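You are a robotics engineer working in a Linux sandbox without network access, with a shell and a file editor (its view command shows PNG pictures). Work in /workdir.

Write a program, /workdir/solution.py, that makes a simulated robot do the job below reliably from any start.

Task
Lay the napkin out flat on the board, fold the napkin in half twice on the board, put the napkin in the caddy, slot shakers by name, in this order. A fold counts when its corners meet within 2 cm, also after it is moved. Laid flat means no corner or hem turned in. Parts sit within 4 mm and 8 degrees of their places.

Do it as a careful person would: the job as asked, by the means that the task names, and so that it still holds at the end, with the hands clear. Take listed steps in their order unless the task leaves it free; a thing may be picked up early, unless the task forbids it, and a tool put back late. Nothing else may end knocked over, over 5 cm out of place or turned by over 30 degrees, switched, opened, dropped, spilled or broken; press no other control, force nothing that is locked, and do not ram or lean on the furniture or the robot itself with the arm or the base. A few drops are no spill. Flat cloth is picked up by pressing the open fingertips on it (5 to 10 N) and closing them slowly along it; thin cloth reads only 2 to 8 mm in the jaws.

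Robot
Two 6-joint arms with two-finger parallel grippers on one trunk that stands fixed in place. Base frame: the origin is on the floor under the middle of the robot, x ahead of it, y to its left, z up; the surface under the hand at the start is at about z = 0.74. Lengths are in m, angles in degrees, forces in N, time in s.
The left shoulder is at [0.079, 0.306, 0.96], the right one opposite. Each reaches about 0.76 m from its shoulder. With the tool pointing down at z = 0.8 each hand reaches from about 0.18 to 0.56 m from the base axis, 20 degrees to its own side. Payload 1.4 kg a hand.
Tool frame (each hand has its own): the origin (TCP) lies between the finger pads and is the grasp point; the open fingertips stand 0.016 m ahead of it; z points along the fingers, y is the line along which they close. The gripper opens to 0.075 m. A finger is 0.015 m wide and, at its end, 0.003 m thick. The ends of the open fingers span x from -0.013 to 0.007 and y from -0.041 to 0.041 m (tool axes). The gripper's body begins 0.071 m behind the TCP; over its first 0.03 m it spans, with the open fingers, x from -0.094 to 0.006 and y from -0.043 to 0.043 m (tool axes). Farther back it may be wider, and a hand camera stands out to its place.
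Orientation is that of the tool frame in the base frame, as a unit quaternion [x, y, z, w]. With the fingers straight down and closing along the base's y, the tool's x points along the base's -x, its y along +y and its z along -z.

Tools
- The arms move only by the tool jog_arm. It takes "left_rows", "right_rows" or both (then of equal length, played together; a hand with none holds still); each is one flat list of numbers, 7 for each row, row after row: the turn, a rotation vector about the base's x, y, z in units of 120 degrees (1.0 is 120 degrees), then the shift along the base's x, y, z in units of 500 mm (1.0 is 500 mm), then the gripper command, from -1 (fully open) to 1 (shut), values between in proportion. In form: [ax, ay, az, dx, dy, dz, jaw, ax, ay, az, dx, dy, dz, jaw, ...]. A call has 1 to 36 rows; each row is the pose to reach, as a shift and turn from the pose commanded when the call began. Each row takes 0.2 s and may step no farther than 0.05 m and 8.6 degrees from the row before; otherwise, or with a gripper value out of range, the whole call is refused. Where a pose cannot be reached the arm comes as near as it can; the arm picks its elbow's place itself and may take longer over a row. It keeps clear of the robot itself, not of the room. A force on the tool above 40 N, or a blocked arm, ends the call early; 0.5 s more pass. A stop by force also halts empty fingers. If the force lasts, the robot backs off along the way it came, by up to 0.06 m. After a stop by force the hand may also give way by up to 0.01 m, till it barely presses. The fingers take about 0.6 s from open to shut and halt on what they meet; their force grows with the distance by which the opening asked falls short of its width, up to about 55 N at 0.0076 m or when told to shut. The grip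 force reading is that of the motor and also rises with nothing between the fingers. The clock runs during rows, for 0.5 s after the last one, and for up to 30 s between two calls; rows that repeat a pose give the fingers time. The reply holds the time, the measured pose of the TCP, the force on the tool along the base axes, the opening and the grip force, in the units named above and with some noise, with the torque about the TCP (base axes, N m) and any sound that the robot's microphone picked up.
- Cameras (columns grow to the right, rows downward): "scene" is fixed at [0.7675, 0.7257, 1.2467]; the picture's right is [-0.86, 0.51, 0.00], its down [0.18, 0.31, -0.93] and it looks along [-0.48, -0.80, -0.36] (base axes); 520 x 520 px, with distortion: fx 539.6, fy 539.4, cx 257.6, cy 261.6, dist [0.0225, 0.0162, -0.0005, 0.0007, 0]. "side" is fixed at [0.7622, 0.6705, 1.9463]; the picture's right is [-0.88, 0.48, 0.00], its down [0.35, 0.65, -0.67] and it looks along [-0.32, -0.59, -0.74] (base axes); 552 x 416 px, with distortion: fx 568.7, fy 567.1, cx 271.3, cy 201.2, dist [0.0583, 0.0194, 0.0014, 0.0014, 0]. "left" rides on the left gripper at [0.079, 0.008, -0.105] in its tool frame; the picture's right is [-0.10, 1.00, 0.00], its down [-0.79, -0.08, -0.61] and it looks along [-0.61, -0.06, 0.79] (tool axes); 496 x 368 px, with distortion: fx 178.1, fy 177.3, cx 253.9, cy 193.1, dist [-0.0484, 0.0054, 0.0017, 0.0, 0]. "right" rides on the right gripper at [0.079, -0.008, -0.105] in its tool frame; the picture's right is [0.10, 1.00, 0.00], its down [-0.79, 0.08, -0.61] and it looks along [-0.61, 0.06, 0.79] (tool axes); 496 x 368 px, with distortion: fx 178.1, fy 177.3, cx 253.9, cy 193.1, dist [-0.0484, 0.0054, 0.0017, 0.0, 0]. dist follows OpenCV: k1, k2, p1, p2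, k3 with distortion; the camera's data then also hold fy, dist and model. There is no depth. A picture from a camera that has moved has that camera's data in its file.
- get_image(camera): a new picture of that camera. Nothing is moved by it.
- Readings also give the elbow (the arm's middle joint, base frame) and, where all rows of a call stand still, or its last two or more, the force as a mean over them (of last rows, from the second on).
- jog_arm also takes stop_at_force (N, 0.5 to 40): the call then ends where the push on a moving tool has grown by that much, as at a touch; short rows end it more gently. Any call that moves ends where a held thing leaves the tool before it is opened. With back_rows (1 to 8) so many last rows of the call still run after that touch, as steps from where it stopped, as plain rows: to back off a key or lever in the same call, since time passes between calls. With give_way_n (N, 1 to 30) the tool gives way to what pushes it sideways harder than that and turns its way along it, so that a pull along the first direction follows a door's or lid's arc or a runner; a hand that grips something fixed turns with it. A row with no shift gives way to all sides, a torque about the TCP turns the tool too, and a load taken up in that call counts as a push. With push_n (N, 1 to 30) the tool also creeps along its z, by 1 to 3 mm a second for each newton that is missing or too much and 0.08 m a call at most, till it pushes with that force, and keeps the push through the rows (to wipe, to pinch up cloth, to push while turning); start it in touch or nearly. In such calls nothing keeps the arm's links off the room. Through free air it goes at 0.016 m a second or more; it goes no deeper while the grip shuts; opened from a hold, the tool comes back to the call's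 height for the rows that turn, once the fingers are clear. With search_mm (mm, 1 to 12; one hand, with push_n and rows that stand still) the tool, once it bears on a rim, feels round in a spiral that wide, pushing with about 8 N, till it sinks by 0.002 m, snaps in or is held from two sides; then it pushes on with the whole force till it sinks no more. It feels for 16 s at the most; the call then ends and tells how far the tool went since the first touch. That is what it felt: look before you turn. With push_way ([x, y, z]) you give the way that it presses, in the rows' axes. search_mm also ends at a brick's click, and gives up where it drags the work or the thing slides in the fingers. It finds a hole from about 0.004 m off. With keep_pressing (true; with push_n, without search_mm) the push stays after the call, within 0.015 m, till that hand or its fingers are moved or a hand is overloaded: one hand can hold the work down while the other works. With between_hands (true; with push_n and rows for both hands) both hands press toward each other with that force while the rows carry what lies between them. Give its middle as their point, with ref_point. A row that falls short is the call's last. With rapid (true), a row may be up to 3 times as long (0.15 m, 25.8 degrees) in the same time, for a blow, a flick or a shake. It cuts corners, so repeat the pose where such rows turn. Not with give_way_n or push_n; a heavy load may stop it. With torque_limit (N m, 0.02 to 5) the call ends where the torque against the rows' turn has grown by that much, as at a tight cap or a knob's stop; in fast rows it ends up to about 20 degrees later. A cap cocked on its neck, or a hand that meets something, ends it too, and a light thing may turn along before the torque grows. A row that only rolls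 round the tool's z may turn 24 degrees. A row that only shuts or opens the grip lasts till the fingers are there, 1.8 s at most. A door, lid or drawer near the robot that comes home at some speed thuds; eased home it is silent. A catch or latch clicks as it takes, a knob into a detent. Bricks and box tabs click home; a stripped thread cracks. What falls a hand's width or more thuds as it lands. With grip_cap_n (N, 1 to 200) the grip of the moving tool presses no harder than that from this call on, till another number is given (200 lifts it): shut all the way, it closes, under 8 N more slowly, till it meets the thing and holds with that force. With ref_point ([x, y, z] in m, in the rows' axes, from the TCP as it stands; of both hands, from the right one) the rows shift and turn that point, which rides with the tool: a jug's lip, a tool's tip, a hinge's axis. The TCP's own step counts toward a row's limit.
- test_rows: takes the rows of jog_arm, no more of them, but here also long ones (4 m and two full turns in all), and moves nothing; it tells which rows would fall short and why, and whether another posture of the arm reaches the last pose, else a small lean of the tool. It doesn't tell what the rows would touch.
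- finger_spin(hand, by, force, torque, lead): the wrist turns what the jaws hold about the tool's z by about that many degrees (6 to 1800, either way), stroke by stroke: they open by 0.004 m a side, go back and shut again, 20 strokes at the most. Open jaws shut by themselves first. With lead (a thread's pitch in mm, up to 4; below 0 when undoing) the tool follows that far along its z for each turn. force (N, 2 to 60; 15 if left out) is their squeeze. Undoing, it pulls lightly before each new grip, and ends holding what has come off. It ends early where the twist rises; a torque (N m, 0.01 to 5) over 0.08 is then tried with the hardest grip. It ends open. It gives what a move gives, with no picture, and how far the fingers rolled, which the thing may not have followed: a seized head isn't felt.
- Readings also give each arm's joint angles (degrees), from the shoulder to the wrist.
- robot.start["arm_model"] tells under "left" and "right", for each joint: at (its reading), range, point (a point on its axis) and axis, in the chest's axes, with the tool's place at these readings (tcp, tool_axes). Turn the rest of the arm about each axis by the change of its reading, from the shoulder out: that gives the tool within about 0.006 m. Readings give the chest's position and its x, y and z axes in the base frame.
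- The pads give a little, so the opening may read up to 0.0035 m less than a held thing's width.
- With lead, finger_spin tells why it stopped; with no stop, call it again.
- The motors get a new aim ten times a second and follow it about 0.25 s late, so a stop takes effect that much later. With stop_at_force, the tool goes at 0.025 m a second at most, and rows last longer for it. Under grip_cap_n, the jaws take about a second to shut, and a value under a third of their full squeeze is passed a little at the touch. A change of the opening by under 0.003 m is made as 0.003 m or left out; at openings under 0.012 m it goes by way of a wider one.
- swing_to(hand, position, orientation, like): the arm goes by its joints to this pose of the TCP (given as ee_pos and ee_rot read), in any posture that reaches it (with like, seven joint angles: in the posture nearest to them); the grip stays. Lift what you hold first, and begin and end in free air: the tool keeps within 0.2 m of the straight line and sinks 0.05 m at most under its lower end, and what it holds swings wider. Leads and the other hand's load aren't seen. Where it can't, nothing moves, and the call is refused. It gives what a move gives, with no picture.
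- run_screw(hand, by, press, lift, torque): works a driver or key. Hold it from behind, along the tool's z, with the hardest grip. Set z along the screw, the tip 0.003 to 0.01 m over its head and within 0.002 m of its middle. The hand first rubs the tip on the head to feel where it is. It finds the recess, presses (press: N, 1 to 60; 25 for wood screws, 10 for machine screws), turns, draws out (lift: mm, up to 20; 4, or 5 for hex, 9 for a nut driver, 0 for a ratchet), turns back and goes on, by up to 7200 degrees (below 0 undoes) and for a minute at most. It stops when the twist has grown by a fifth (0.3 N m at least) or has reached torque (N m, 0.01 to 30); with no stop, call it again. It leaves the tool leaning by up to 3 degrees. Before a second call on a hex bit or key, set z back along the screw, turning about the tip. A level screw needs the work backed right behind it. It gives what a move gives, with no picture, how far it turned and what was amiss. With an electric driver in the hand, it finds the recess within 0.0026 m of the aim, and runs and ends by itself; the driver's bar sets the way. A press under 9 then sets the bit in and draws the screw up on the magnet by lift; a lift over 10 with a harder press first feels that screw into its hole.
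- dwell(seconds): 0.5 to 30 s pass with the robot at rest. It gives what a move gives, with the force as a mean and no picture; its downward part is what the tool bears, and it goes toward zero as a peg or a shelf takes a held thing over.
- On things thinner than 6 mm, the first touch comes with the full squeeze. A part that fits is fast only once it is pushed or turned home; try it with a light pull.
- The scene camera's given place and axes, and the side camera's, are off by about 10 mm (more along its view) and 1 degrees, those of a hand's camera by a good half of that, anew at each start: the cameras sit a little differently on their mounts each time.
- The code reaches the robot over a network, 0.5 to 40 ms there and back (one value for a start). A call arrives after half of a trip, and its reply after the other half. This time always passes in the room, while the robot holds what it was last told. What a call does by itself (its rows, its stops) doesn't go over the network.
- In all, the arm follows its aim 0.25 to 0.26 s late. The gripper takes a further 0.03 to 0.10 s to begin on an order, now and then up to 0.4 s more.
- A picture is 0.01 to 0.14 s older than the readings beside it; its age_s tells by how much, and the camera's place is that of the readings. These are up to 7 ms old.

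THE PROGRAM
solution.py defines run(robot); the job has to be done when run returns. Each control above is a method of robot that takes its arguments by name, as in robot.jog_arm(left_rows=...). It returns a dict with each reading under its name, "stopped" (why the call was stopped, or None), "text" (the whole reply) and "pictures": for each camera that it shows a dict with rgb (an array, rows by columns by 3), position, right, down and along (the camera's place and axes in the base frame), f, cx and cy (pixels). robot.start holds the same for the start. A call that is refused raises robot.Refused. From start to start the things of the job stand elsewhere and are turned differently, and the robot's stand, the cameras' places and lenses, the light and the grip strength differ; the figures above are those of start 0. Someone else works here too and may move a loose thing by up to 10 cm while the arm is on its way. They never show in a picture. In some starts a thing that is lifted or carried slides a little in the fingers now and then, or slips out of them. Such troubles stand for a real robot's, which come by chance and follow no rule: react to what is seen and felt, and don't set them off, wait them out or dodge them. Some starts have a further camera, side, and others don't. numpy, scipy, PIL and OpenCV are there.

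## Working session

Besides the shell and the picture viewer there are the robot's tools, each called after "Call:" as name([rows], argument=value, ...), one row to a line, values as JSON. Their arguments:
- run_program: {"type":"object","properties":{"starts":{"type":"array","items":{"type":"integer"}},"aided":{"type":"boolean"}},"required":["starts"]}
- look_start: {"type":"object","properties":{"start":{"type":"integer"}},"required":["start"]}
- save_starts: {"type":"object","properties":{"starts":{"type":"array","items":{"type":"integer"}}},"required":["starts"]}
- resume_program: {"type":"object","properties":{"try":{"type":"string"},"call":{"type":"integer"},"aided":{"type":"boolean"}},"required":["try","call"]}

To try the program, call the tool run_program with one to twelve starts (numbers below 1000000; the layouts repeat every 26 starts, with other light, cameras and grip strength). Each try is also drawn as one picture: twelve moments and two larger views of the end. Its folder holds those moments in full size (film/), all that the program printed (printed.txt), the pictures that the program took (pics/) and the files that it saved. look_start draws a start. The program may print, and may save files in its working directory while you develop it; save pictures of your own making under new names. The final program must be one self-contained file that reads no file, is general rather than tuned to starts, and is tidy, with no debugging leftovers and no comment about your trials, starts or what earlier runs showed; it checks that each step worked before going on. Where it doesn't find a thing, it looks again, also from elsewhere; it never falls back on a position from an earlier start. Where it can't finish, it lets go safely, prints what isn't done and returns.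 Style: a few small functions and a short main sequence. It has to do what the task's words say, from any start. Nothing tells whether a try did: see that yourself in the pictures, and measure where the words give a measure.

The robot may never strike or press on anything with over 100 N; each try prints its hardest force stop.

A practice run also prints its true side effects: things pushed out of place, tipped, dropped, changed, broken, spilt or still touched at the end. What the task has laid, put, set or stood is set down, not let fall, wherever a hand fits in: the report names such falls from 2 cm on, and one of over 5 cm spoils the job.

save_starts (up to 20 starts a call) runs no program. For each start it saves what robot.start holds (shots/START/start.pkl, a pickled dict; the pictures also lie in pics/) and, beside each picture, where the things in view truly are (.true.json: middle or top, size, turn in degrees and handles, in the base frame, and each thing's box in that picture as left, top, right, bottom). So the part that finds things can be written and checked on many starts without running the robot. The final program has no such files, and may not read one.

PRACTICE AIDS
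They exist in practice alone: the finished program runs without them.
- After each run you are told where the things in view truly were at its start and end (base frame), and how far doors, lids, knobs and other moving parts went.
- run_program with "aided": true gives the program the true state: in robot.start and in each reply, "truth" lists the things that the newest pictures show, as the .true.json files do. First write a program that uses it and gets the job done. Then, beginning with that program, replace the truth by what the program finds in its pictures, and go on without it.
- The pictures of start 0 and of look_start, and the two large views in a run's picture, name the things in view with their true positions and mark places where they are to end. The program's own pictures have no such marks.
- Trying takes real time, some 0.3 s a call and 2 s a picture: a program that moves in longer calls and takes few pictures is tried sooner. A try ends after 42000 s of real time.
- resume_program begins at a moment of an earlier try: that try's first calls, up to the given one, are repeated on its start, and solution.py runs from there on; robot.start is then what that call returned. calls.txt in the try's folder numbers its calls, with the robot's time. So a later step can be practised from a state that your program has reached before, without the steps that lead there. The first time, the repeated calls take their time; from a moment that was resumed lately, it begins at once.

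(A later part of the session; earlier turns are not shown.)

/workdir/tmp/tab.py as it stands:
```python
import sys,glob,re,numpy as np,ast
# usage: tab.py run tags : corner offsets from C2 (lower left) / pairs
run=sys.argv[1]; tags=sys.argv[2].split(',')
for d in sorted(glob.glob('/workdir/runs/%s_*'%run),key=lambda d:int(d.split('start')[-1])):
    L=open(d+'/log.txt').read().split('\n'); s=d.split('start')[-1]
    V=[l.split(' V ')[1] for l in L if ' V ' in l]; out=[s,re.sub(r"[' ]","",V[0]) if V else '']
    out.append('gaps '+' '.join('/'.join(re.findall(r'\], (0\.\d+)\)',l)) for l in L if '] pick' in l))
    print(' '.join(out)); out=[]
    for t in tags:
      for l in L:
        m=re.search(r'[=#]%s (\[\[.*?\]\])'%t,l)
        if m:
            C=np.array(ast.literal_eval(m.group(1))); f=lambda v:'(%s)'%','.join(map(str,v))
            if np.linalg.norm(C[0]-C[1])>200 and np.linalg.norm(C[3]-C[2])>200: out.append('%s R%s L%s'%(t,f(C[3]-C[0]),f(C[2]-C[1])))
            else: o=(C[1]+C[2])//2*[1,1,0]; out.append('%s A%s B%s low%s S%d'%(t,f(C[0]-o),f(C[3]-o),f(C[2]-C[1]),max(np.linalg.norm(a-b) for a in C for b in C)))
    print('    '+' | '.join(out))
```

Call:
run_program(starts=[1276,1302,1328,1354,1380,1406,1432,1458,1484,1510,1536,1562], aided=true)

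```text
start 1276: the program ran to its end; ended at 186 s after 127 calls; force stops 0; side effects: none; picture: runs/102_start1276/film.png
truly, at the start (base frame, m): napkin middle [0.481, 0.127, 0.775], its own corners [[0.637, 0.095, 0.763], [0.554, 0.27, 0.763], [0.365, 0.101, 0.765], [0.424, -0.023, 0.763]], 45% lying open; board top [0.515, 0.082, 0.762], turned -90.0 degrees; caddy top [0.453, -0.27, 0.746], turned -90.0 degrees; cheese shaker middle [0.625, 0.342, 0.788], turned 95.0 degrees; chili shaker middle [0.319, 0.401, 0.778], turned -155.0 degrees; basil shaker middle [0.598, 0.429, 0.788], turned 10.0 degrees; garlic shaker middle [0.419, 0.372, 0.788], turned -5.0 degrees; fennel shaker middle [0.486, 0.45, 0.788], turned 114.0 degrees; board middle [0.515, 0.082, 0.751], turned -90.0 degrees; caddy middle [0.489, -0.27, 0.755], turned -90.0 degrees; shaker stand middle [0.518, 0.405, 0.753], turned -88.0 degrees
truly, at the end (base frame, m): napkin middle [0.491, 0.003, 0.77], its own corners [[0.454, 0.101, 0.776], [0.451, 0.094, 0.762], [0.399, 0.057, 0.763], [0.45, -0.001, 0.762]], 28% lying open; board top [0.515, 0.082, 0.762], turned -90.0 degrees; caddy top [0.453, -0.27, 0.746], turned -90.0 degrees; cheese shaker middle [0.625, 0.342, 0.788], turned 95.0 degrees; chili shaker middle [0.319, 0.401, 0.778], turned -155.0 degrees; basil shaker middle [0.598, 0.429, 0.788], turned 10.0 degrees; garlic shaker middle [0.419, 0.372, 0.788], turned -5.0 degrees; fennel shaker middle [0.486, 0.45, 0.788], turned 114.0 degrees; board middle [0.515, 0.082, 0.751], turned -90.0 degrees; shaker stand middle [0.518, 0.405, 0.753], turned -88.0 degrees; caddy middle [0.489, -0.27, 0.755], turned -90.0 degrees

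start 1302: the program ran to its end; ended at 181 s after 119 calls; force stops 0; side effects: none; picture: runs/102_start1302/film.png
truly, at the start (base frame, m): napkin middle [0.481, 0.127, 0.775], its own corners [[0.637, 0.094, 0.763], [0.554, 0.27, 0.763], [0.365, 0.101, 0.765], [0.424, -0.023, 0.763]], 45% lying open; board top [0.515, 0.082, 0.762], turned -90.0 degrees; caddy top [0.453, -0.27, 0.746], turned -90.0 degrees; cheese shaker middle [0.625, 0.341, 0.788], turned 95.0 degrees; chili shaker middle [0.319, 0.401, 0.778], turned -155.0 degrees; basil shaker middle [0.598, 0.429, 0.788], turned 10.0 degrees; garlic shaker middle [0.419, 0.372, 0.788], turned -5.0 degrees; fennel shaker middle [0.486, 0.45, 0.788], turned 114.0 degrees; board middle [0.515, 0.082, 0.751], turned -90.0 degrees; caddy middle [0.489, -0.27, 0.755], turned -90.0 degrees; shaker stand middle [0.518, 0.405, 0.753], turned -88.0 degrees
truly, at the end (base frame, m): napkin middle [0.468, 0.007, 0.77], its own corners [[0.388, 0.077, 0.763], [0.392, 0.086, 0.763], [0.371, 0.058, 0.763], [0.394, 0.054, 0.762]], 27% lying open; board top [0.515, 0.082, 0.762], turned -90.0 degrees; caddy top [0.453, -0.27, 0.746], turned -90.0 degrees; cheese shaker middle [0.625, 0.341, 0.788], turned 95.0 degrees; chili shaker middle [0.319, 0.401, 0.778], turned -155.0 degrees; basil shaker middle [0.598, 0.429, 0.788], turned 10.0 degrees; garlic shaker middle [0.419, 0.372, 0.788], turned -5.0 degrees; fennel shaker middle [0.486, 0.45, 0.788], turned 114.0 degrees; board middle [0.515, 0.082, 0.751], turned -90.0 degrees; shaker stand middle [0.518, 0.405, 0.753], turned -88.0 degrees; caddy middle [0.489, -0.27, 0.755], turned -90.0 degrees

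start 1328: the program ran to its end; ended at 167 s after 121 calls; force stops 0; side effects: none; picture: runs/102_start1328/film.png
truly, at the start (base frame, m): napkin middle [0.481, 0.127, 0.775], its own corners [[0.637, 0.095, 0.763], [0.554, 0.27, 0.763], [0.365, 0.101, 0.765], [0.424, -0.023, 0.763]], 45% lying open; board top [0.515, 0.082, 0.762], turned -90.0 degrees; caddy top [0.453, -0.27, 0.746], turned -90.0 degrees; cheese shaker middle [0.625, 0.342, 0.788], turned 95.0 degrees; chili shaker middle [0.319, 0.401, 0.778], turned -155.0 degrees; basil shaker middle [0.598, 0.429, 0.788], turned 10.0 degrees; garlic shaker middle [0.419, 0.372, 0.788], turned -5.0 degrees; fennel shaker middle [0.486, 0.45, 0.788], turned 114.0 degrees; board middle [0.515, 0.082, 0.751], turned -90.0 degrees; caddy middle [0.489, -0.27, 0.755], turned -90.0 degrees; shaker stand middle [0.518, 0.405, 0.753], turned -88.0 degrees
truly, at the end (base frame, m): napkin middle [0.456, 0.01, 0.766], its own corners [[0.373, 0.084, 0.763], [0.376, 0.072, 0.775], [0.37, 0.055, 0.772], [0.382, 0.052, 0.762]], 27% lying open; board top [0.515, 0.082, 0.762], turned -90.0 degrees; caddy top [0.453, -0.27, 0.746], turned -90.0 degrees; cheese shaker middle [0.625, 0.342, 0.788], turned 95.0 degrees; chili shaker middle [0.319, 0.401, 0.778], turned -155.0 degrees; basil shaker middle [0.598, 0.429, 0.788], turned 10.0 degrees; garlic shaker middle [0.419, 0.372, 0.788], turned -5.0 degrees; fennel shaker middle [0.486, 0.45, 0.788], turned 114.0 degrees; board middle [0.515, 0.082, 0.751], turned -90.0 degrees; shaker stand middle [0.518, 0.405, 0.753], turned -88.0 degrees; caddy middle [0.489, -0.27, 0.755], turned -90.0 degrees

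start 1354: the program ran to its end; ended at 163 s after 114 calls; force stops 0; side effects: none; picture: runs/102_start1354/film.png
truly, at the start (base frame, m): napkin middle [0.481, 0.127, 0.775], its own corners [[0.637, 0.095, 0.763], [0.554, 0.27, 0.763], [0.365, 0.101, 0.765], [0.424, -0.023, 0.763]], 45% lying open; board top [0.515, 0.082, 0.762], turned -90.0 degrees; caddy top [0.453, -0.27, 0.746], turned -90.0 degrees; cheese shaker middle [0.625, 0.342, 0.788], turned 95.0 degrees; chili shaker middle [0.319, 0.401, 0.778], turned -155.0 degrees; basil shaker middle [0.598, 0.429, 0.788], turned 10.0 degrees; garlic shaker middle [0.419, 0.372, 0.788], turned -5.0 degrees; fennel shaker middle [0.486, 0.45, 0.788], turned 114.0 degrees; board middle [0.515, 0.082, 0.751], turned -90.0 degrees; caddy middle [0.489, -0.27, 0.755], turned -90.0 degrees; shaker stand middle [0.518, 0.405, 0.753], turned -88.0 degrees
truly, at the end (base frame, m): napkin middle [0.466, 0.019, 0.766], its own corners [[0.408, 0.113, 0.764], [0.408, 0.113, 0.765], [0.377, 0.068, 0.783], [0.386, 0.055, 0.771]], 29% lying open; board top [0.515, 0.082, 0.762], turned -90.0 degrees; caddy top [0.453, -0.27, 0.746], turned -90.0 degrees; cheese shaker middle [0.625, 0.342, 0.788], turned 95.0 degrees; chili shaker middle [0.319, 0.401, 0.778], turned -155.0 degrees; basil shaker middle [0.598, 0.429, 0.788], turned 10.0 degrees; garlic shaker middle [0.419, 0.372, 0.788], turned -5.0 degrees; fennel shaker middle [0.486, 0.45, 0.788], turned 114.0 degrees; board middle [0.515, 0.082, 0.751], turned -90.0 degrees; shaker stand middle [0.518, 0.405, 0.753], turned -88.0 degrees; caddy middle [0.489, -0.27, 0.755], turned -90.0 degrees

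start 1380: the program ran to its end; ended at 186 s after 122 calls; force stops 0; side effects: none; picture: runs/102_start1380/film.png
truly, at the start (base frame, m): napkin middle [0.481, 0.127, 0.775], its own corners [[0.637, 0.095, 0.763], [0.554, 0.27, 0.763], [0.365, 0.101, 0.765], [0.424, -0.023, 0.763]], 45% lying open; board top [0.515, 0.082, 0.762], turned -90.0 degrees; caddy top [0.453, -0.27, 0.746], turned -90.0 degrees; cheese shaker middle [0.625, 0.342, 0.788], turned 95.0 degrees; chili shaker middle [0.319, 0.401, 0.778], turned -155.0 degrees; basil shaker middle [0.598, 0.429, 0.788], turned 10.0 degrees; garlic shaker middle [0.419, 0.372, 0.788], turned -5.0 degrees; fennel shaker middle [0.486, 0.45, 0.788], turned 114.0 degrees; shaker stand middle [0.518, 0.405, 0.753], turned -88.0 degrees; board middle [0.515, 0.082, 0.751], turned -90.0 degrees; caddy middle [0.489, -0.27, 0.755], turned -90.0 degrees
truly, at the end (base frame, m): napkin middle [0.48, -0.019, 0.768], its own corners [[0.394, 0.057, 0.763], [0.411, 0.06, 0.764], [0.394, 0.037, 0.763], [0.399, 0.027, 0.764]], 26% lying open; board top [0.515, 0.082, 0.762], turned -90.0 degrees; caddy top [0.453, -0.27, 0.746], turned -90.0 degrees; cheese shaker middle [0.625, 0.342, 0.788], turned 95.0 degrees; chili shaker middle [0.319, 0.401, 0.778], turned -155.0 degrees; basil shaker middle [0.598, 0.429, 0.788], turned 10.0 degrees; garlic shaker middle [0.419, 0.372, 0.788], turned -5.0 degrees; fennel shaker middle [0.486, 0.45, 0.788], turned 114.0 degrees; board middle [0.515, 0.082, 0.751], turned -90.0 degrees; shaker stand middle [0.518, 0.405, 0.753], turned -88.0 degrees; caddy middle [0.489, -0.27, 0.755], turned -90.0 degrees

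start 1406: the program ran to its end; ended at 183 s after 131 calls; force stops 0; side effects: none; picture: runs/102_start1406/film.png
truly, at the start (base frame, m): napkin middle [0.481, 0.127, 0.775], its own corners [[0.637, 0.094, 0.763], [0.554, 0.27, 0.763], [0.365, 0.101, 0.765], [0.424, -0.023, 0.763]], 45% lying open; board top [0.515, 0.082, 0.762], turned -90.0 degrees; caddy top [0.453, -0.27, 0.746], turned -90.0 degrees; cheese shaker middle [0.625, 0.341, 0.788], turned 95.0 degrees; chili shaker middle [0.319, 0.401, 0.778], turned -155.0 degrees; basil shaker middle [0.598, 0.429, 0.788], turned 10.0 degrees; garlic shaker middle [0.419, 0.372, 0.788], turned -5.0 degrees; fennel shaker middle [0.486, 0.45, 0.788], turned 114.0 degrees; board middle [0.515, 0.082, 0.751], turned -90.0 degrees; shaker stand middle [0.518, 0.405, 0.753], turned -88.0 degrees; caddy middle [0.489, -0.27, 0.755], turned -90.0 degrees
truly, at the end (base frame, m): napkin middle [0.454, -0.02, 0.771], its own corners [[0.368, 0.074, 0.764], [0.377, 0.076, 0.764], [0.449, 0.07, 0.763], [0.386, 0.01, 0.763]], 28% lying open; board top [0.515, 0.082, 0.762], turned -90.0 degrees; caddy top [0.453, -0.27, 0.746], turned -90.0 degrees; cheese shaker middle [0.625, 0.341, 0.788], turned 95.0 degrees; chili shaker middle [0.319, 0.401, 0.778], turned -155.0 degrees; basil shaker middle [0.598, 0.429, 0.788], turned 10.0 degrees; garlic shaker middle [0.419, 0.372, 0.788], turned -5.0 degrees; fennel shaker middle [0.486, 0.45, 0.788], turned 114.0 degrees; board middle [0.515, 0.082, 0.751], turned -90.0 degrees; shaker stand middle [0.518, 0.405, 0.753], turned -88.0 degrees; caddy middle [0.489, -0.27, 0.755], turned -90.0 degrees

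start 1432: the program ran to its end; ended at 202 s after 123 calls; force stops 0; side effects: none; picture: runs/102_start1432/film.png
truly, at the start (base frame, m): napkin middle [0.481, 0.127, 0.775], its own corners [[0.637, 0.095, 0.763], [0.554, 0.27, 0.763], [0.365, 0.101, 0.765], [0.424, -0.023, 0.763]], 45% lying open; board top [0.515, 0.082, 0.762], turned -90.0 degrees; caddy top [0.453, -0.27, 0.746], turned -90.0 degrees; cheese shaker middle [0.625, 0.342, 0.788], turned 95.0 degrees; chili shaker middle [0.319, 0.401, 0.778], turned -155.0 degrees; basil shaker middle [0.598, 0.429, 0.788], turned 10.0 degrees; garlic shaker middle [0.419, 0.372, 0.788], turned -5.0 degrees; fennel shaker middle [0.486, 0.45, 0.788], turned 114.0 degrees; board middle [0.515, 0.082, 0.751], turned -90.0 degrees; caddy middle [0.489, -0.27, 0.755], turned -90.0 degrees; shaker stand middle [0.518, 0.405, 0.753], turned -88.0 degrees
truly, at the end (base frame, m): napkin middle [0.458, 0.044, 0.775], its own corners [[0.401, 0.018, 0.762], [0.399, 0.085, 0.763], [0.386, 0.077, 0.769], [0.394, 0.086, 0.769]], 23% lying open; board top [0.515, 0.082, 0.762], turned -90.0 degrees; caddy top [0.453, -0.27, 0.746], turned -90.0 degrees; cheese shaker middle [0.625, 0.342, 0.788], turned 95.0 degrees; chili shaker middle [0.319, 0.401, 0.778], turned -155.0 degrees; basil shaker middle [0.598, 0.429, 0.788], turned 10.0 degrees; garlic shaker middle [0.419, 0.372, 0.788], turned -5.0 degrees; fennel shaker middle [0.486, 0.45, 0.788], turned 114.0 degrees; board middle [0.515, 0.082, 0.751], turned -90.0 degrees; shaker stand middle [0.518, 0.405, 0.753], turned -88.0 degrees; caddy middle [0.489, -0.27, 0.755], turned -90.0 degrees

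start 1458: the program ran to its end; ended at 166 s after 116 calls; force stops 0; side effects: none; picture: runs/102_start1458/film.png
truly, at the start (base frame, m): napkin middle [0.481, 0.127, 0.775], its own corners [[0.637, 0.095, 0.763], [0.554, 0.27, 0.763], [0.365, 0.101, 0.765], [0.424, -0.023, 0.763]], 45% lying open; board top [0.515, 0.082, 0.762], turned -90.0 degrees; caddy top [0.453, -0.27, 0.746], turned -90.0 degrees; cheese shaker middle [0.625, 0.342, 0.788], turned 95.0 degrees; chili shaker middle [0.319, 0.401, 0.778], turned -155.0 degrees; basil shaker middle [0.598, 0.429, 0.788], turned 10.0 degrees; garlic shaker middle [0.419, 0.372, 0.788], turned -5.0 degrees; fennel shaker middle [0.486, 0.45, 0.788], turned 114.0 degrees; board middle [0.515, 0.082, 0.751], turned -90.0 degrees; caddy middle [0.489, -0.27, 0.755], turned -90.0 degrees; shaker stand middle [0.518, 0.405, 0.753], turned -88.0 degrees
truly, at the end (base frame, m): napkin middle [0.456, 0.021, 0.766], its own corners [[0.384, 0.106, 0.763], [0.393, 0.11, 0.763], [0.366, 0.075, 0.763], [0.379, 0.087, 0.764]], 28% lying open; board top [0.515, 0.082, 0.762], turned -90.0 degrees; caddy top [0.453, -0.27, 0.746], turned -90.0 degrees; cheese shaker middle [0.625, 0.342, 0.788], turned 95.0 degrees; chili shaker middle [0.319, 0.401, 0.778], turned -155.0 degrees; basil shaker middle [0.598, 0.429, 0.788], turned 10.0 degrees; garlic shaker middle [0.419, 0.372, 0.788], turned -5.0 degrees; fennel shaker middle [0.486, 0.45, 0.788], turned 114.0 degrees; board middle [0.515, 0.082, 0.751], turned -90.0 degrees; shaker stand middle [0.518, 0.405, 0.753], turned -88.0 degrees; caddy middle [0.489, -0.27, 0.755], turned -90.0 degrees

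start 1484: the program ran to its end; ended at 173 s after 115 calls; force stops 0; side effects: none; picture: runs/102_start1484/film.png
truly, at the start (base frame, m): napkin middle [0.481, 0.127, 0.775], its own corners [[0.637, 0.094, 0.763], [0.554, 0.27, 0.763], [0.365, 0.101, 0.765], [0.424, -0.023, 0.763]], 45% lying open; board top [0.515, 0.082, 0.762], turned -90.0 degrees; caddy top [0.453, -0.27, 0.746], turned -90.0 degrees; cheese shaker middle [0.625, 0.341, 0.788], turned 95.0 degrees; chili shaker middle [0.319, 0.401, 0.778], turned -155.0 degrees; basil shaker middle [0.598, 0.429, 0.788], turned 10.0 degrees; garlic shaker middle [0.419, 0.372, 0.788], turned -5.0 degrees; fennel shaker middle [0.486, 0.45, 0.788], turned 114.0 degrees; board middle [0.515, 0.082, 0.751], turned -90.0 degrees; caddy middle [0.489, -0.27, 0.755], turned -90.0 degrees; shaker stand middle [0.518, 0.405, 0.753], turned -88.0 degrees
truly, at the end (base frame, m): napkin middle [0.484, 0.084, 0.764], its own corners [[0.63, -0.086, 0.763], [0.657, 0.22, 0.763], [0.356, 0.197, 0.763], [0.319, -0.062, 0.762]], 94% lying open; board top [0.515, 0.082, 0.762], turned -90.0 degrees; caddy top [0.453, -0.27, 0.746], turned -90.0 degrees; cheese shaker middle [0.625, 0.341, 0.788], turned 95.0 degrees; chili shaker middle [0.319, 0.401, 0.778], turned -155.0 degrees; basil shaker middle [0.598, 0.429, 0.788], turned 10.0 degrees; garlic shaker middle [0.419, 0.372, 0.788], turned -5.0 degrees; fennel shaker middle [0.486, 0.45, 0.788], turned 114.0 degrees; board middle [0.515, 0.082, 0.751], turned -90.0 degrees; caddy middle [0.489, -0.27, 0.755], turned -90.0 degrees; shaker stand middle [0.518, 0.405, 0.753], turned -88.0 degrees

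start 1510: the program ran to its end; ended at 160 s after 115 calls; force stops 0; side effects: none; picture: runs/102_start1510/film.png
truly, at the start (base frame, m): napkin middle [0.481, 0.127, 0.775], its own corners [[0.637, 0.094, 0.763], [0.554, 0.27, 0.763], [0.365, 0.101, 0.765], [0.424, -0.023, 0.763]], 45% lying open; board top [0.515, 0.082, 0.762], turned -90.0 degrees; caddy top [0.453, -0.27, 0.746], turned -90.0 degrees; cheese shaker middle [0.625, 0.341, 0.788], turned 95.0 degrees; chili shaker middle [0.319, 0.401, 0.778], turned -155.0 degrees; basil shaker middle [0.598, 0.429, 0.788], turned 10.0 degrees; garlic shaker middle [0.419, 0.372, 0.788], turned -5.0 degrees; fennel shaker middle [0.486, 0.45, 0.788], turned 114.0 degrees; board middle [0.515, 0.082, 0.751], turned -90.0 degrees; caddy middle [0.489, -0.27, 0.755], turned -90.0 degrees; shaker stand middle [0.518, 0.405, 0.753], turned -88.0 degrees
truly, at the end (base frame, m): napkin middle [0.453, 0.134, 0.768], its own corners [[0.328, 0.012, 0.763], [0.397, 0.24, 0.763], [0.387, 0.225, 0.763], [0.437, 0.24, 0.794]], 37% lying open; board top [0.515, 0.082, 0.762], turned -90.0 degrees; caddy top [0.453, -0.27, 0.746], turned -90.0 degrees; cheese shaker middle [0.625, 0.341, 0.788], turned 95.0 degrees; chili shaker middle [0.319, 0.401, 0.778], turned -155.0 degrees; basil shaker middle [0.598, 0.429, 0.788], turned 10.0 degrees; garlic shaker middle [0.419, 0.372, 0.788], turned -5.0 degrees; fennel shaker middle [0.486, 0.45, 0.788], turned 114.0 degrees; board middle [0.515, 0.082, 0.751], turned -90.0 degrees; shaker stand middle [0.518, 0.405, 0.753], turned -88.0 degrees; caddy middle [0.489, -0.27, 0.755], turned -90.0 degrees

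start 1536: the program ran to its end; ended at 173 s after 106 calls; force stops 0; side effects: none; picture: runs/102_start1536/film.png
truly, at the start (base frame, m): napkin middle [0.481, 0.127, 0.775], its own corners [[0.637, 0.095, 0.763], [0.554, 0.27, 0.763], [0.365, 0.101, 0.765], [0.424, -0.023, 0.763]], 45% lying open; board top [0.515, 0.082, 0.762], turned -90.0 degrees; caddy top [0.453, -0.27, 0.746], turned -90.0 degrees; cheese shaker middle [0.625, 0.342, 0.788], turned 95.0 degrees; chili shaker middle [0.319, 0.401, 0.778], turned -155.0 degrees; basil shaker middle [0.598, 0.429, 0.788], turned 10.0 degrees; garlic shaker middle [0.419, 0.372, 0.788], turned -5.0 degrees; fennel shaker middle [0.486, 0.45, 0.788], turned 114.0 degrees; board middle [0.515, 0.082, 0.751], turned -90.0 degrees; caddy middle [0.489, -0.27, 0.755], turned -90.0 degrees; shaker stand middle [0.518, 0.405, 0.753], turned -88.0 degrees
truly, at the end (base frame, m): napkin middle [0.505, 0.069, 0.763], its own corners [[0.669, -0.096, 0.763], [0.663, 0.224, 0.763], [0.352, 0.226, 0.763], [0.351, -0.088, 0.763]], 98% lying open; board top [0.515, 0.082, 0.762], turned -90.0 degrees; caddy top [0.453, -0.27, 0.746], turned -90.0 degrees; cheese shaker middle [0.625, 0.342, 0.788], turned 95.0 degrees; chili shaker middle [0.319, 0.401, 0.778], turned -155.0 degrees; basil shaker middle [0.598, 0.429, 0.788], turned 10.0 degrees; garlic shaker middle [0.419, 0.372, 0.788], turned -5.0 degrees; fennel shaker middle [0.486, 0.45, 0.788], turned 114.0 degrees; board middle [0.515, 0.082, 0.751], turned -90.0 degrees; shaker stand middle [0.518, 0.405, 0.753], turned -88.0 degrees; caddy middle [0.489, -0.27, 0.755], turned -90.0 degrees

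start 1562: the program ran to its end; ended at 155 s after 112 calls; force stops 0; side effects: none; picture: runs/102_start1562/film.png
truly, at the start (base frame, m): napkin middle [0.481, 0.127, 0.775], its own corners [[0.637, 0.094, 0.763], [0.554, 0.27, 0.763], [0.365, 0.101, 0.765], [0.424, -0.023, 0.763]], 45% lying open; caddy top [0.453, -0.27, 0.746], turned -90.0 degrees; cheese shaker middle [0.625, 0.341, 0.788], turned 95.0 degrees; chili shaker middle [0.319, 0.401, 0.778], turned -155.0 degrees; basil shaker middle [0.598, 0.429, 0.788], turned 10.0 degrees; garlic shaker middle [0.419, 0.372, 0.788], turned -5.0 degrees; fennel shaker middle [0.486, 0.45, 0.788], turned 114.0 degrees; board middle [0.515, 0.082, 0.751], turned -90.0 degrees; shaker stand middle [0.518, 0.405, 0.753], turned -88.0 degrees; caddy middle [0.489, -0.27, 0.755], turned -90.0 degrees
truly, at the end (base frame, m): napkin middle [0.488, 0.052, 0.765], its own corners [[0.444, -0.115, 0.763], [0.405, 0.2, 0.763], [0.407, 0.186, 0.764], [0.424, -0.115, 0.765]], 48% lying open; board top [0.515, 0.082, 0.762], turned -90.0 degrees; caddy top [0.453, -0.27, 0.746], turned -90.0 degrees; cheese shaker middle [0.625, 0.341, 0.788], turned 95.0 degrees; chili shaker middle [0.319, 0.401, 0.778], turned -155.0 degrees; basil shaker middle [0.598, 0.429, 0.788], turned 10.0 degrees; garlic shaker middle [0.419, 0.372, 0.788], turned -5.0 degrees; fennel shaker middle [0.486, 0.45, 0.788], turned 114.0 degrees; board middle [0.515, 0.082, 0.751], turned -90.0 degrees; shaker stand middle [0.518, 0.405, 0.753], turned -88.0 degrees; caddy middle [0.489, -0.27, 0.755], turned -90.0 degrees
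```

```bash
cd /workdir; python3 tmp/tab.py 102 strip,shut,held2,top2,down2,square; grep -h -E "closed|centre|flip " runs/102_*/log.txt | cut -c1-100 | head -40
```

```text
1276 {f:0.5} gaps 0.0016/0.0019
    strip R(-17,3,19) L(-3,-10,0) | shut R(-21,10,22) L(-4,-12,0) | held2 R(-23,10,20) L(-5,-13,0) | top2 A(57,-18,1) B(-5,-52,23) low(-35,33,11) S82 | down2 A(24,20,12) B(20,-84,0) low(-46,-19,0) S104 | square A(29,25,14) B(24,-77,0) low(-52,-36,1) S103
1302 {f:0.42} gaps 0.0016/0.0022
    strip R(6,5,1) L(-2,-9,0) | shut R(4,8,1) L(-4,-13,0) | held2 R(6,7,1) L(-9,-22,0) | top2 A(15,-51,16) B(15,-50,32) low(-16,9,28) S67 | down2 A(2,-3,1) B(9,-27,0) low(-20,-21,0) S38 | square A(7,5,1) B(13,-18,0) low(-21,-28,0) S35
1328 {f:0.375} gaps 0.0016/0.0024
    strip R(11,2,7) L(-6,-15,0) | shut R(9,8,5) L(-4,-15,0) | held2 R(9,8,5) L(-4,-15,0) | top2 A(14,-3,9) B(12,-32,17) low(1,2,8) S42 | down2 A(-1,18,1) B(9,-18,0) low(-3,-7,4) S37 | square A(0,21,1) B(9,-11,0) low(-6,-17,-3) S33
1354 {f:0.5,force:10,step:0.003} gaps 0.0016/0.0022
    strip R(7,4,1) L(1,-11,11) | shut R(8,8,1) L(-2,-14,11) | held2 R(8,8,1) L(-2,-14,11) | top2 A(4,-18,16) B(-6,-30,36) low(-6,13,27) S41 | down2 A(4,5,1) B(-15,-39,22) low(-8,-13,13) S53 | square A(16,23,2) B(-6,-35,9) low(-31,-45,18) S62
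1380 {f:0.42,force:10,step:0.003} gaps 0.0015/0.0023
    strip R(-5,3,8) L(-6,-15,0) | shut R(-4,11,8) L(-8,-15,0) | held2 R(-4,11,8) L(-8,-15,0) | top2 A(7,-47,1) B(7,-61,16) low(-15,21,14) S73 | down2 A(-10,0,1) B(-7,-33,1) low(-16,-14,1) S42 | square A(-8,9,1) B(-3,-21,2) low(-17,-23,-1) S35
1406 {f:0.45,twice:0.03} gaps 0.0018/0.002
    strip R(11,47,1) L(110,-1,0) | shut R(19,45,2) L(98,5,0) | held2 R(21,45,1) L(95,4,0) | top2 A(-43,-2,9) B(-31,-49,56) low(75,8,-3) S99 | down2 A(-49,-1,1) B(-33,-65,1) low(77,-6,-1) S95 | square A(-45,2,2) B(-27,-62,1) low(72,-7,-1) S86
1432 {f:0.45,force:5} gaps 0.0019/0.0022
    strip R(23,98,19) L(2,-4,1) | shut A(5,-249,1) B(34,-150,18) low(3,-4,1) S251 | held2 A(3,-246,1) B(34,-148,19) low(2,-6,1) S249 | top2 A(15,-76,1) B(6,34,28) low(-22,38,26) S113 | down2 A(9,-63,0) B(2,4,9) low(-13,-8,6) S67 | square A(9,-63,0) B(2,5,7) low(-13,-8,6) S68
1458 {f:0.45,twice:0.02,speed:0.06} gaps 0.0016/0.002
    strip R(4,8,1) L(-5,-7,0) | shut R(0,15,5) L(-7,-10,0) | held2 R(1,16,5) L(-7,-12,0) | top2 A(-2,-29,8) B(-1,-45,23) low(-10,18,16) S54 | down2 A(-3,1,1) B(-8,-19,2) low(-11,-12,1) S28 | square A(5,14,1) B(0,-5,2) low(-27,-35,0) S44
1484 {flip:1,f:0.5,d:0.026} gaps 
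    
1510 {flip:1,f:0.4,d:0.026} gaps 0.0018/0.0021 0.0012
    strip R(10,-1,1) L(-7,-13,0) | held2 R(10,-1,0) L(-9,-15,0) | top2 A(-20,-304,1) B(-2,-140,126) low(-9,-15,0) S313 | down2 A(-67,-209,1) B(19,-16,3) low(-10,-15,0) S228 | square A(-66,-220,1) B(45,8,32) low(-10,-15,0) S255
1536 {flip:1,f:0.5,d:0.03,k:0.8} gaps 
    
1562 {flip:1,f:0.375,d:0.023,k:0.8} gaps 0.0018/0.0021 0.0
    strip R(-9,1,7) L(3,-14,1) | square R(-20,1,2) L(2,-14,1)
[96 140s] centre [-43. -15.   0.] left
[105 158s] closed 0.0087 tilt 0
[110 170s] closed again 0.0084
[91 136s] centre [-57.   8.   0.] left
[97 154s] closed 0.0076 tilt 0
[102 165s] closed again 0.0038
[94 134s] centre [-65.  -0.   0.] left
[103 152s] closed 0.0032 tilt 0
[89 132s] centre [-49.  15.   0.] left
[96 148s] closed 0.0027 tilt 0
[95 139s] centre [-54. -29.   0.] left
[104 165s] closed 0.003 tilt 0
[100 140s] centre [-59. -33.   0.] left
[109 155s] closed 0.0024 tilt 0
[114 167s] closed again 0.0028
[95 140s] centre [-69.   2.   0.] left
[101 170s] closed 0.0078 tilt 0
[106 181s] closed again 0.0078
[88 130s] centre [-65.   9.   0.] left
[94 142s] closed 0.0029 tilt 0
[99 148s] closed again 0.0025
[89 132s] flip left [[ -73. -148.    0.]
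[95 136s] flip left [[ -31. -171.    0.]
```

```bash
cd /workdir; cat tmp/rep.py; python3 tmp/rep.py 102 'zzzz' 'strip,held2,ptop2,square' 300 8 | tail -3
```

```text
import sys,glob,cv2,numpy as np,re
# usage: rep.py run 'logregex' 'pat,pat' width rows_per_start(last n pictures) [starts]
run,rx,pats,w=sys.argv[1],sys.argv[2],sys.argv[3],int(sys.argv[4]); per=int(sys.argv[5]) if len(sys.argv)>5 else 1
ds=sorted((d for r in run.split(',') for d in glob.glob('/workdir/runs/%s_*'%r)),key=lambda d:(d.split('/')[-1][:3],int(d.split('start')[-1])))
if len(sys.argv)>6: ds=[d for d in ds if d.split('start')[-1] in sys.argv[6].split(',')]
rows=[]
for d in ds:
    s=d.split('start')[-1]
    if rx:
        for l in open(d+'/log.txt'):
            if re.search(rx,l): print(s,re.sub(r', ',',',l.rstrip().split('] ',1)[-1])[:210])
    ims=[]
    for p in pats.split(',') if pats else []:
        fs=sorted(glob.glob(d+'/s[0-9]*_'+p+'.png')); im=cv2.imread(fs[-1]) if fs else np.zeros((w,w,3),np.uint8)
        im=cv2.resize(im,(w,w),interpolation=cv2.INTER_AREA); cv2.putText(im,s+' '+p,(3,12),0,0.42,(0,255,255),1); ims.append(im)
    if ims: rows.append(np.hstack(ims))
if rows:
    while len(rows)%per: rows.append(rows[0]*0)
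    cv2.imwrite('/workdir/tmp/m.png',np.vstack([np.hstack(rows[i:i+per]) for i in range(0,len(rows),per)]))
```

```bash
cd /workdir; python3 tmp/rep.py 102 '' 'strip,shut,pdown2,square' 240 2 1276,1302,1328,1354,1380,1406,1432,1458 | tail -3
```

```text
(no output)
```

View /workdir/tmp/m.png

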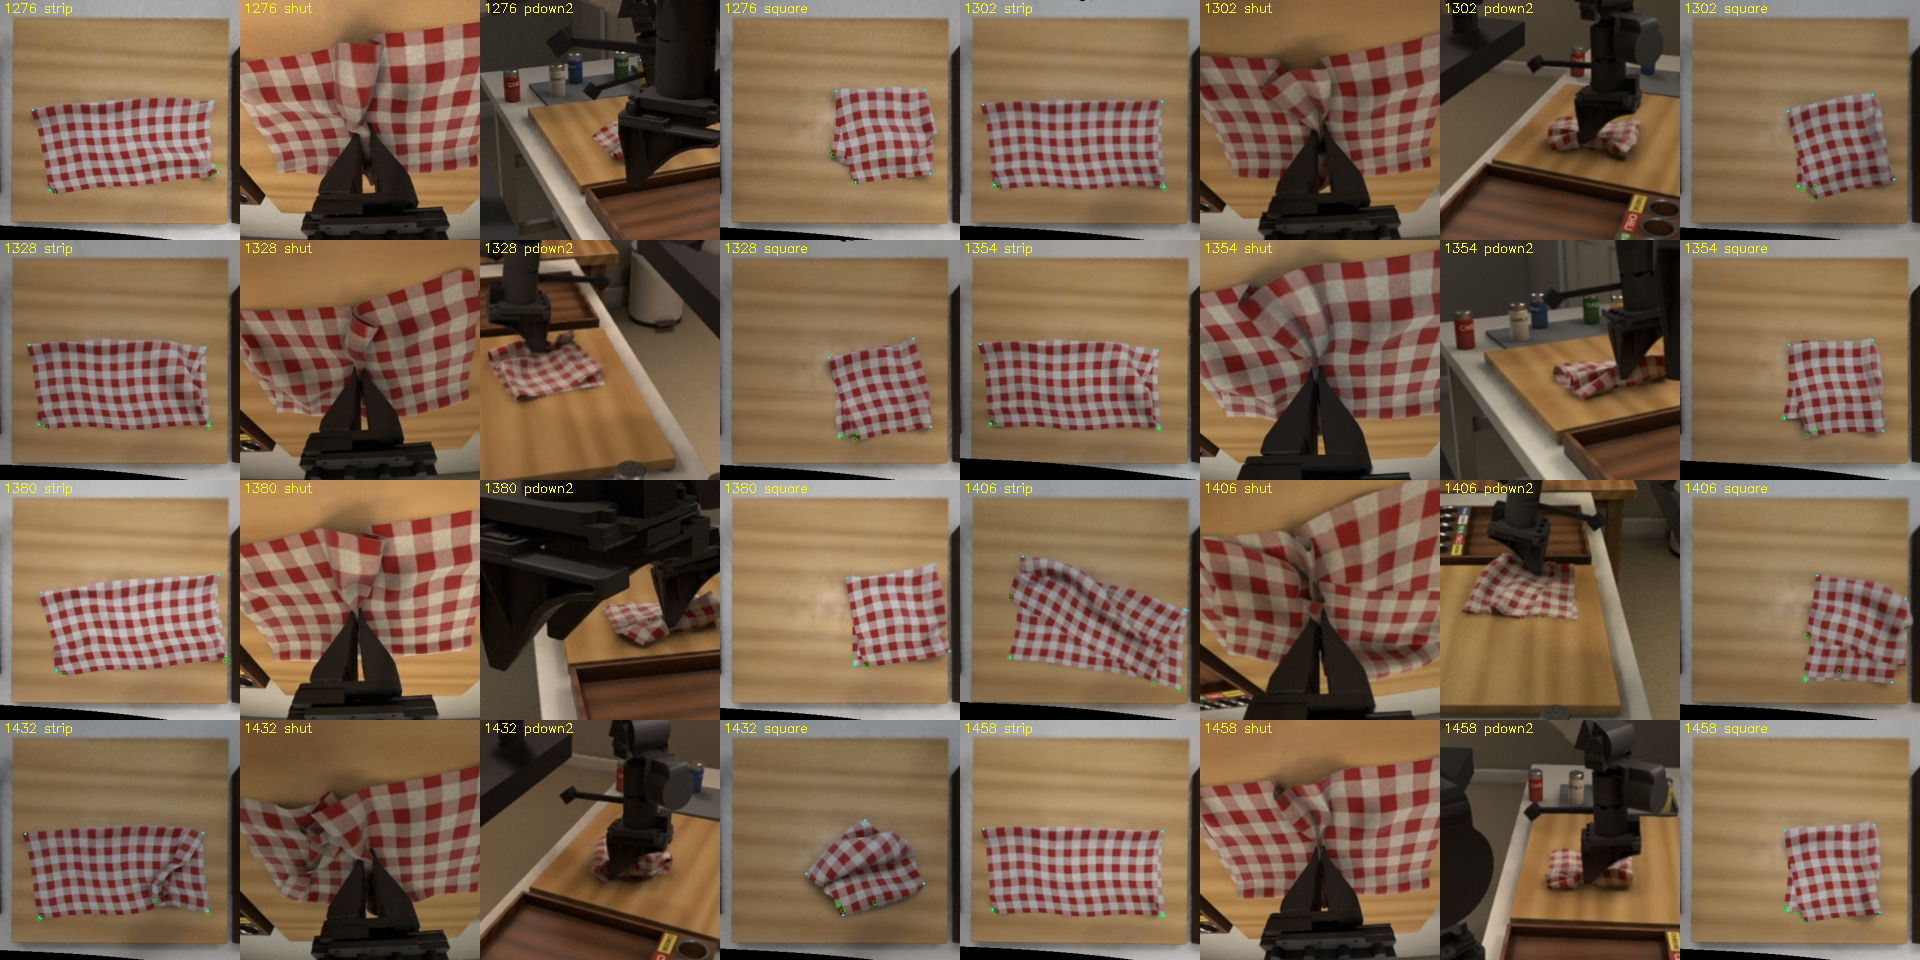

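```bash
cd /workdir; for s in 1406 1432 1276 1484 1536; do echo == $s; grep -v checkpoint runs/102_start$s/log.txt | cut -c1-230 | grep -v -E "^  |Traceback" | head -24 | tail -17; done
```

```text
== 1406
[79 114s] pick True [('l', 't0', [-4, 2], 0.0018), ('r', 't0', [-2, 6], 0.002)]
[80 114s] #lifted [[141, -184, 1], [146, 135, 1], [-143, 116, 7], [-151, -164, 21]] tips [[-148, 118, 9], [-145, -162, 5]] [0.0018, 0.002]
[83 123s] @fold1 z[  1   1 133 135] open 0.50 err [35 58 92 98] A0.18 [ 89 304   6 304] b[ 2 59 12 11]
[84 123s] @fold1 z[  1   1 133 135] open 0.50 err [145   4   2  51] A0.58 [288 311 146 357] b[12  2  5 39]
[84 123s] below [array([-48., 151.]), array([-115., -170.])] place [-128.   16.    0.]
[86 126s] @fold1 z[ 1  1 66 86] open 0.51 err [ 70  20  85 116] A0.19 [ 58 229  52 232] b[ -9 -17   7  10]
[87 126s] @fold1 z[ 1  1 66 87] open 0.51 err [104   5   3  80] A0.48 [189 313 144 378] b[ 18   1   6 218]
[87 126s] below [array([  9., 126.]), array([-145., -180.])] place [-127.   16.    0.]
[92 131s] #placed [[-166, -185, 1], [-107, 130, 1], [8, 92, 9], [-139, -164, 28]] tips [[9, 97, 10], [-130, -167, 11]] [0.0018, 0.002]
[99 140s] @strip z[1 1 1 2] open 0.53 err [ 79   1   3 147] A0.52 [187 315 144 314] b[0 0 5 2]
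[100 140s] =strip [[-164, -182, 1], [-106, 131, 1], [4, 130, 1], [-153, -135, 2]] pairs [[-11, -47, -1], [-110, 1, 0]] spread 354 open 0.53 top 30
[100 140s] centre [-59. -33.   0.] left
[107 146s] #above [[-165, -182, 1], [-106, 131, 1], [4, 130, 1], [-153, -135, 2]] tips [[-59, -32, 11], [-237, -593, 208]] [0.0748, 0.0448]
[109 155s] closed 0.0024 tilt 0
[111 155s] #shut [[-166, -145, 1], [-124, 96, 1], [-26, 101, 1], [-147, -100, 3]] tips [[-56, -35, 3], [-237, -593, 207]] [0.0024, 0.0448]
[114 167s] closed again 0.0028
[115 167s] #shut2 [[-173, -138, 1], [-123, 97, 1], [-28, 101, 1], [-152, -93, 2]] tips [[-55, -35, 3], [-237, -593, 207]] [0.0028, 0.0448]
== 1432
[74 112s] pick True [('l', 't0', [-5, 2], 0.0019), ('r', 't0', [-4, 6], 0.0022)]
[75 112s] #lifted [[145, -174, 1], [144, 143, 1], [-143, 123, 3], [-159, -161, 9]] tips [[-147, 125, 7], [-150, -156, 3]] [0.0019, 0.0022]
[78 121s] @fold1 z[  3   1 129 133] open 0.49 err [82  3 83 97] A0.34 [224 367  14 345] b[15  9 29 40]
[79 121s] @fold1 z[  3   1 129 133] open 0.49 err [139   6   8  69] A0.56 [284 295 168 328] b[21  1 -7 71]
[79 121s] below [array([-140.,  147.]), array([-117., -151.])] place [-128.   15.    0.]
[81 124s] @fold1 z[ 3  1 61 74] open 0.47 err [107   3  67 133] A0.35 [157 257  81 262] b[ 3 -1  1  3]
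[82 124s] @fold1 z[ 3  1 61 74] open 0.47 err [81 57 81 85] A0.23 [ 91 269  54 229] b[-14 -14 129   9]
[82 124s] below [array([-140.,  147.]), array([-112.,  -76.])] place [-127.   16.    0.]
[87 130s] #placed [[-122, -163, 5], [-143, 150, 1], [-119, 129, 9], [-116, -74, 19]] tips [[-123, 131, 12], [-109, -67, 12]] [0.0016, 0.0022]
[94 140s] @strip z[ 1  1  2 20] open 0.49 err [154   2   3 148] A0.49 [156 308 144 327] b[0 3 7 4]
[95 140s] =strip [[-134, -161, 1], [-143, 150, 1], [-141, 146, 2], [-111, -63, 20]] pairs [[-23, -98, -19], [-2, 4, -1]] spread 311 open 0.49 top 30
[95 140s] centre [-69.   2.   0.] left
[99 143s] #above [[-134, -161, 1], [-143, 150, 1], [-141, 146, 2], [-111, -63, 20]] tips [[-69, 2, 14], [-237, -595, 207]] [0.0748, 0.0454]
[101 170s] closed 0.0078 tilt 0
[103 170s] #shut [[-140, -131, 1], [-146, 120, 1], [-143, 116, 2], [-111, -32, 18]] tips [[-69, 1, 3], [-237, -595, 207]] [0.0078, 0.0454]
[106 181s] closed again 0.0078
[107 181s] #shut2 [[-142, -129, 1], [-146, 120, 1], [-144, 114, 2], [-111, -31, 19]] tips [[-68, 1, 3], [-237, -595, 207]] [0.0078, 0.0454]
== 1276
[77 114s] pick True [('l', 't0', [-2, 2], 0.0016), ('r', 't0', [-2, 5], 0.0019)]
[78 114s] #lifted [[140, -185, 1], [148, 133, 1], [-142, 122, 4], [-156, -159, 22]] tips [[-146, 123, 7], [-152, -158, 4]] [0.0016, 0.0019]
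[81 123s] @fold1 z[  1   1 125 138] open 0.45 err [ 75   3  86 112] A0.37 [212 341  26 333] b[24  7 36 32]
[82 123s] @fold1 z[  1   1 124 138] open 0.45 err [195 183  11  53] A0.58 [ 21 505 120 462] b[-19 -51   2   7]
[82 123s] below [array([-132.,  129.]), array([ -88., -168.])] place [-128.   16.    0.]
[84 127s] @fold1 z[ 1  1 64 92] open 0.44 err [102   2  66 115] A0.33 [152 256  65 258] b[ 5 -1  2  3]
[85 127s] @fold1 z[ 1  1 64 92] open 0.44 err [55  4 18 98] A0.30 [106 299 144 305] b[  8 -14   1  12]
[85 127s] below [array([-129.,  130.]), array([ -99., -170.])] place [-127.   16.    0.]
[89 131s] #placed [[-84, -176, 1], [-130, 132, 1], [-109, 111, 10], [-100, -164, 31]] tips [[-112, 113, 13], [-95, -161, 13]] [0.0016, 0.0018]
[95 140s] @strip z[ 1  1  1 20] open 0.48 err [150   3   8 118] A0.47 [150 311 130 331] b[  0   4 -11  -3]
[96 140s] =strip [[-84, -176, 1], [-130, 132, 1], [-133, 122, 1], [-101, -173, 20]] pairs [[17, -3, -19], [3, 10, 0]] spread 311 open 0.48 top 20
[96 140s] centre [-43. -15.   0.] left
[103 146s] #above [[-84, -176, 1], [-130, 132, 1], [-133, 122, 1], [-101, -173, 20]] tips [[-43, -13, 12], [-239, -593, 206]] [0.0748, 0.0453]
[105 158s] closed 0.0087 tilt 0
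[107 158s] #shut [[-80, -149, 1], [-125, 107, 1], [-129, 95, 1], [-101, -139, 23]] tips [[-42, -15, 3], [-239, -593, 205]] [0.0087, 0.0453]
[110 170s] closed again 0.0084
[111 170s] #shut2 [[-82, -151, 1], [-127, 102, 1], [-132, 89, 1], [-105, -141, 21]] tips [[-40, -17, 2], [-239, -593, 205]] [0.0084, 0.0453]
== 1484
[0 0s] V {'flip': 1, 'f': 0.5, 'd': 0.026}
[17 24s] @start z[1 1 3 1] open 0.45 err [ 3 21  7  6] A0.43 [256 162 251 186] b[ -4 -14   0   3]
[30 49s] @draw_c z[1 1 3 1] open 0.45 err [ 3 21  7  5] A0.44 [256 161 251 186] b[ -6 -19   1   3]
[43 68s] @draw_c z[1 1 1 1] open 0.49 err [ 3 18  8  7] A0.47 [298 177 256 168] b[-9 -9  9  6]
[56 87s] @draw_c z[1 1 3 1] open 0.77 err [ 3 33  2  2] A0.75 [296 254 309 213] b[-3 -6  5  4]
[68 102s] @draw_c z[1 1 1 1] open 0.83 err [ 4 32  7  2] A0.82 [307 271 315 232] b[-3  4 10  5]
[78 116s] @unroll z[1 1 1 1] open 0.70 err [ 4 26  6  3] A0.68 [306 274 313 134] b[-1  4  8 27]
[91 136s] @draw_c z[1 1 3 1] open 0.89 err [ 4 32  3  3] A0.88 [298 278 308 286] b[-1  1  4  5]
[103 153s] @draw_c z[1 1 2 1] open 0.95 err [ 3 27  2  3] A0.93 [306 280 312 301] b[0 1 5 7]
[114 167s] @draw_c z[1 1 1 0] open 0.94 err [ 3 25  6  3] A0.93 [307 277 311 304] b[ 0  1 10  6]
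TimeoutError: cap

== 1536
[0 0s] V {'flip': 1, 'f': 0.5, 'd': 0.03, 'k': 0.8}
[17 24s] @start z[1 1 3 1] open 0.45 err [ 3 24  9  5] A0.43 [257 165 252 187] b[ -5 -12   2   2]
[30 50s] @draw_c z[1 1 1 1] open 0.79 err [6 4 6 9] A0.75 [302 217 253 305] b[  0   3 -35  12]
[42 64s] @draw_c z[1 1 1 1] open 0.84 err [4 2 5 4] A0.82 [306 283 263 305] b[ -1   8 -34   5]
[54 83s] @draw_c z[1 1 1 1] open 0.98 err [4 2 2 2] A0.94 [306 313 312 308] b[-1  5  5  5]
[65 100s] @draw_c z[1 1 1 1] open 0.96 err [ 4  1  1 28] A0.94 [304 311 286 311] b[ 1  5  5 11]
[76 121s] @unroll z[1 1 1 1] open 0.78 err [4 2 1 2] A0.76 [311 314 193 290] b[2 5 4 9]
[88 143s] @draw_c z[1 1 1 1] open 0.97 err [4 2 2 4] A0.95 [313 311 303 315] b[1 5 3 7]
[98 158s] @draw_c z[1 1 1 1] open 1.00 err [ 4  2  2 23] A0.96 [310 314 292 310] b[ 1  5  4 12]
TimeoutError: cap
```

```bash
cd /workdir; for r in 099 100 101; do python3 tmp/tab.py $r held,top,down,open,square 2>/dev/null | cut -c1-330; done; python3 tmp/tab.py 102 placed,strip | cut -c1-150
```

```text
1042 {d:0.038} gaps 0.0023
    held R(-3,1,0) L(-11,1,0) | top A(25,-90,41) B(36,-96,44) low(-11,1,0) S113 | down A(18,-57,11) B(16,-65,11) low(-12,1,0) S70 | open A(15,-55,15) B(14,-63,16) low(-11,1,0) S68 | square A(0,-56,16) B(7,-63,15) low(-12,3,0) S67
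1042 {d:0.03,slope:0} gaps 0.0028
    held R(-19,8,24) L(-9,4,0) | top A(20,-84,42) B(9,-88,48) low(-9,4,0) S102 | down A(15,-47,4) B(2,-6,35) low(-8,5,0) S53 | open A(14,-48,4) B(4,16,30) low(-9,4,0) S69 | square A(-5,-53,4) B(14,26,-6) low(-7,6,1) S81
1042 {d:0.022,slope:0.004} gaps 0.0039
    held R(-11,3,0) L(-8,6,0) | top A(0,-77,51) B(-6,-78,51) low(-8,6,0) S95 | down A(18,1,28) B(10,11,28) low(-8,6,0) S34 | open A(14,13,7) B(5,23,1) low(-8,5,1) S25 | square A(3,7,7) B(2,23,1) low(-8,5,1) S25
1276 {f:0.5} gaps 0.0016/0.0019
    placed R(-16,12,30) L(21,-21,9) | strip R(-17,3,19) L(-3,-10,0)
1302 {f:0.42} gaps 0.0016/0.0022
    placed R(5,5,14) L(17,-22,9) | strip R(6,5,1) L(-2,-9,0)
1328 {f:0.375} gaps 0.0016/0.0024
    placed R(11,16,22) L(17,-22,6) | strip R(11,2,7) L(-6,-15,0)
1354 {f:0.5,force:10,step:0.003} gaps 0.0016/0.0022
    placed R(5,5,12) L(15,-22,9) | strip R(7,4,1) L(1,-11,11)
1380 {f:0.42,force:10,step:0.003} gaps 0.0015/0.0023
    placed R(2,7,25) L(19,-17,10) | strip R(-5,3,8) L(-6,-15,0)
1406 {f:0.45,twice:0.03} gaps 0.0018/0.002
    placed R(27,21,27) L(115,-38,8) | strip R(11,47,1) L(110,-1,0)
1432 {f:0.45,force:5} gaps 0.0019/0.0022
    placed R(6,89,14) L(24,-21,8) | strip R(23,98,19) L(2,-4,1)
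1458 {f:0.45,twice:0.02,speed:0.06} gaps 0.0016/0.002
    placed R(5,4,16) L(14,-24,10) | strip R(4,8,1) L(-5,-7,0)
1484 {flip:1,f:0.5,d:0.026} gaps 
    
1510 {flip:1,f:0.4,d:0.026} gaps 0.0018/0.0021 0.0012
    placed R(11,3,13) L(15,-28,9) | strip R(10,-1,1) L(-7,-13,0)
1536 {flip:1,f:0.5,d:0.03,k:0.8} gaps 
    
1562 {flip:1,f:0.375,d:0.023,k:0.8} gaps 0.0018/0.0021 0.0
    placed R(-1,6,28) L(18,-21,9) | strip R(-9,1,7) L(3,-14,1)
```

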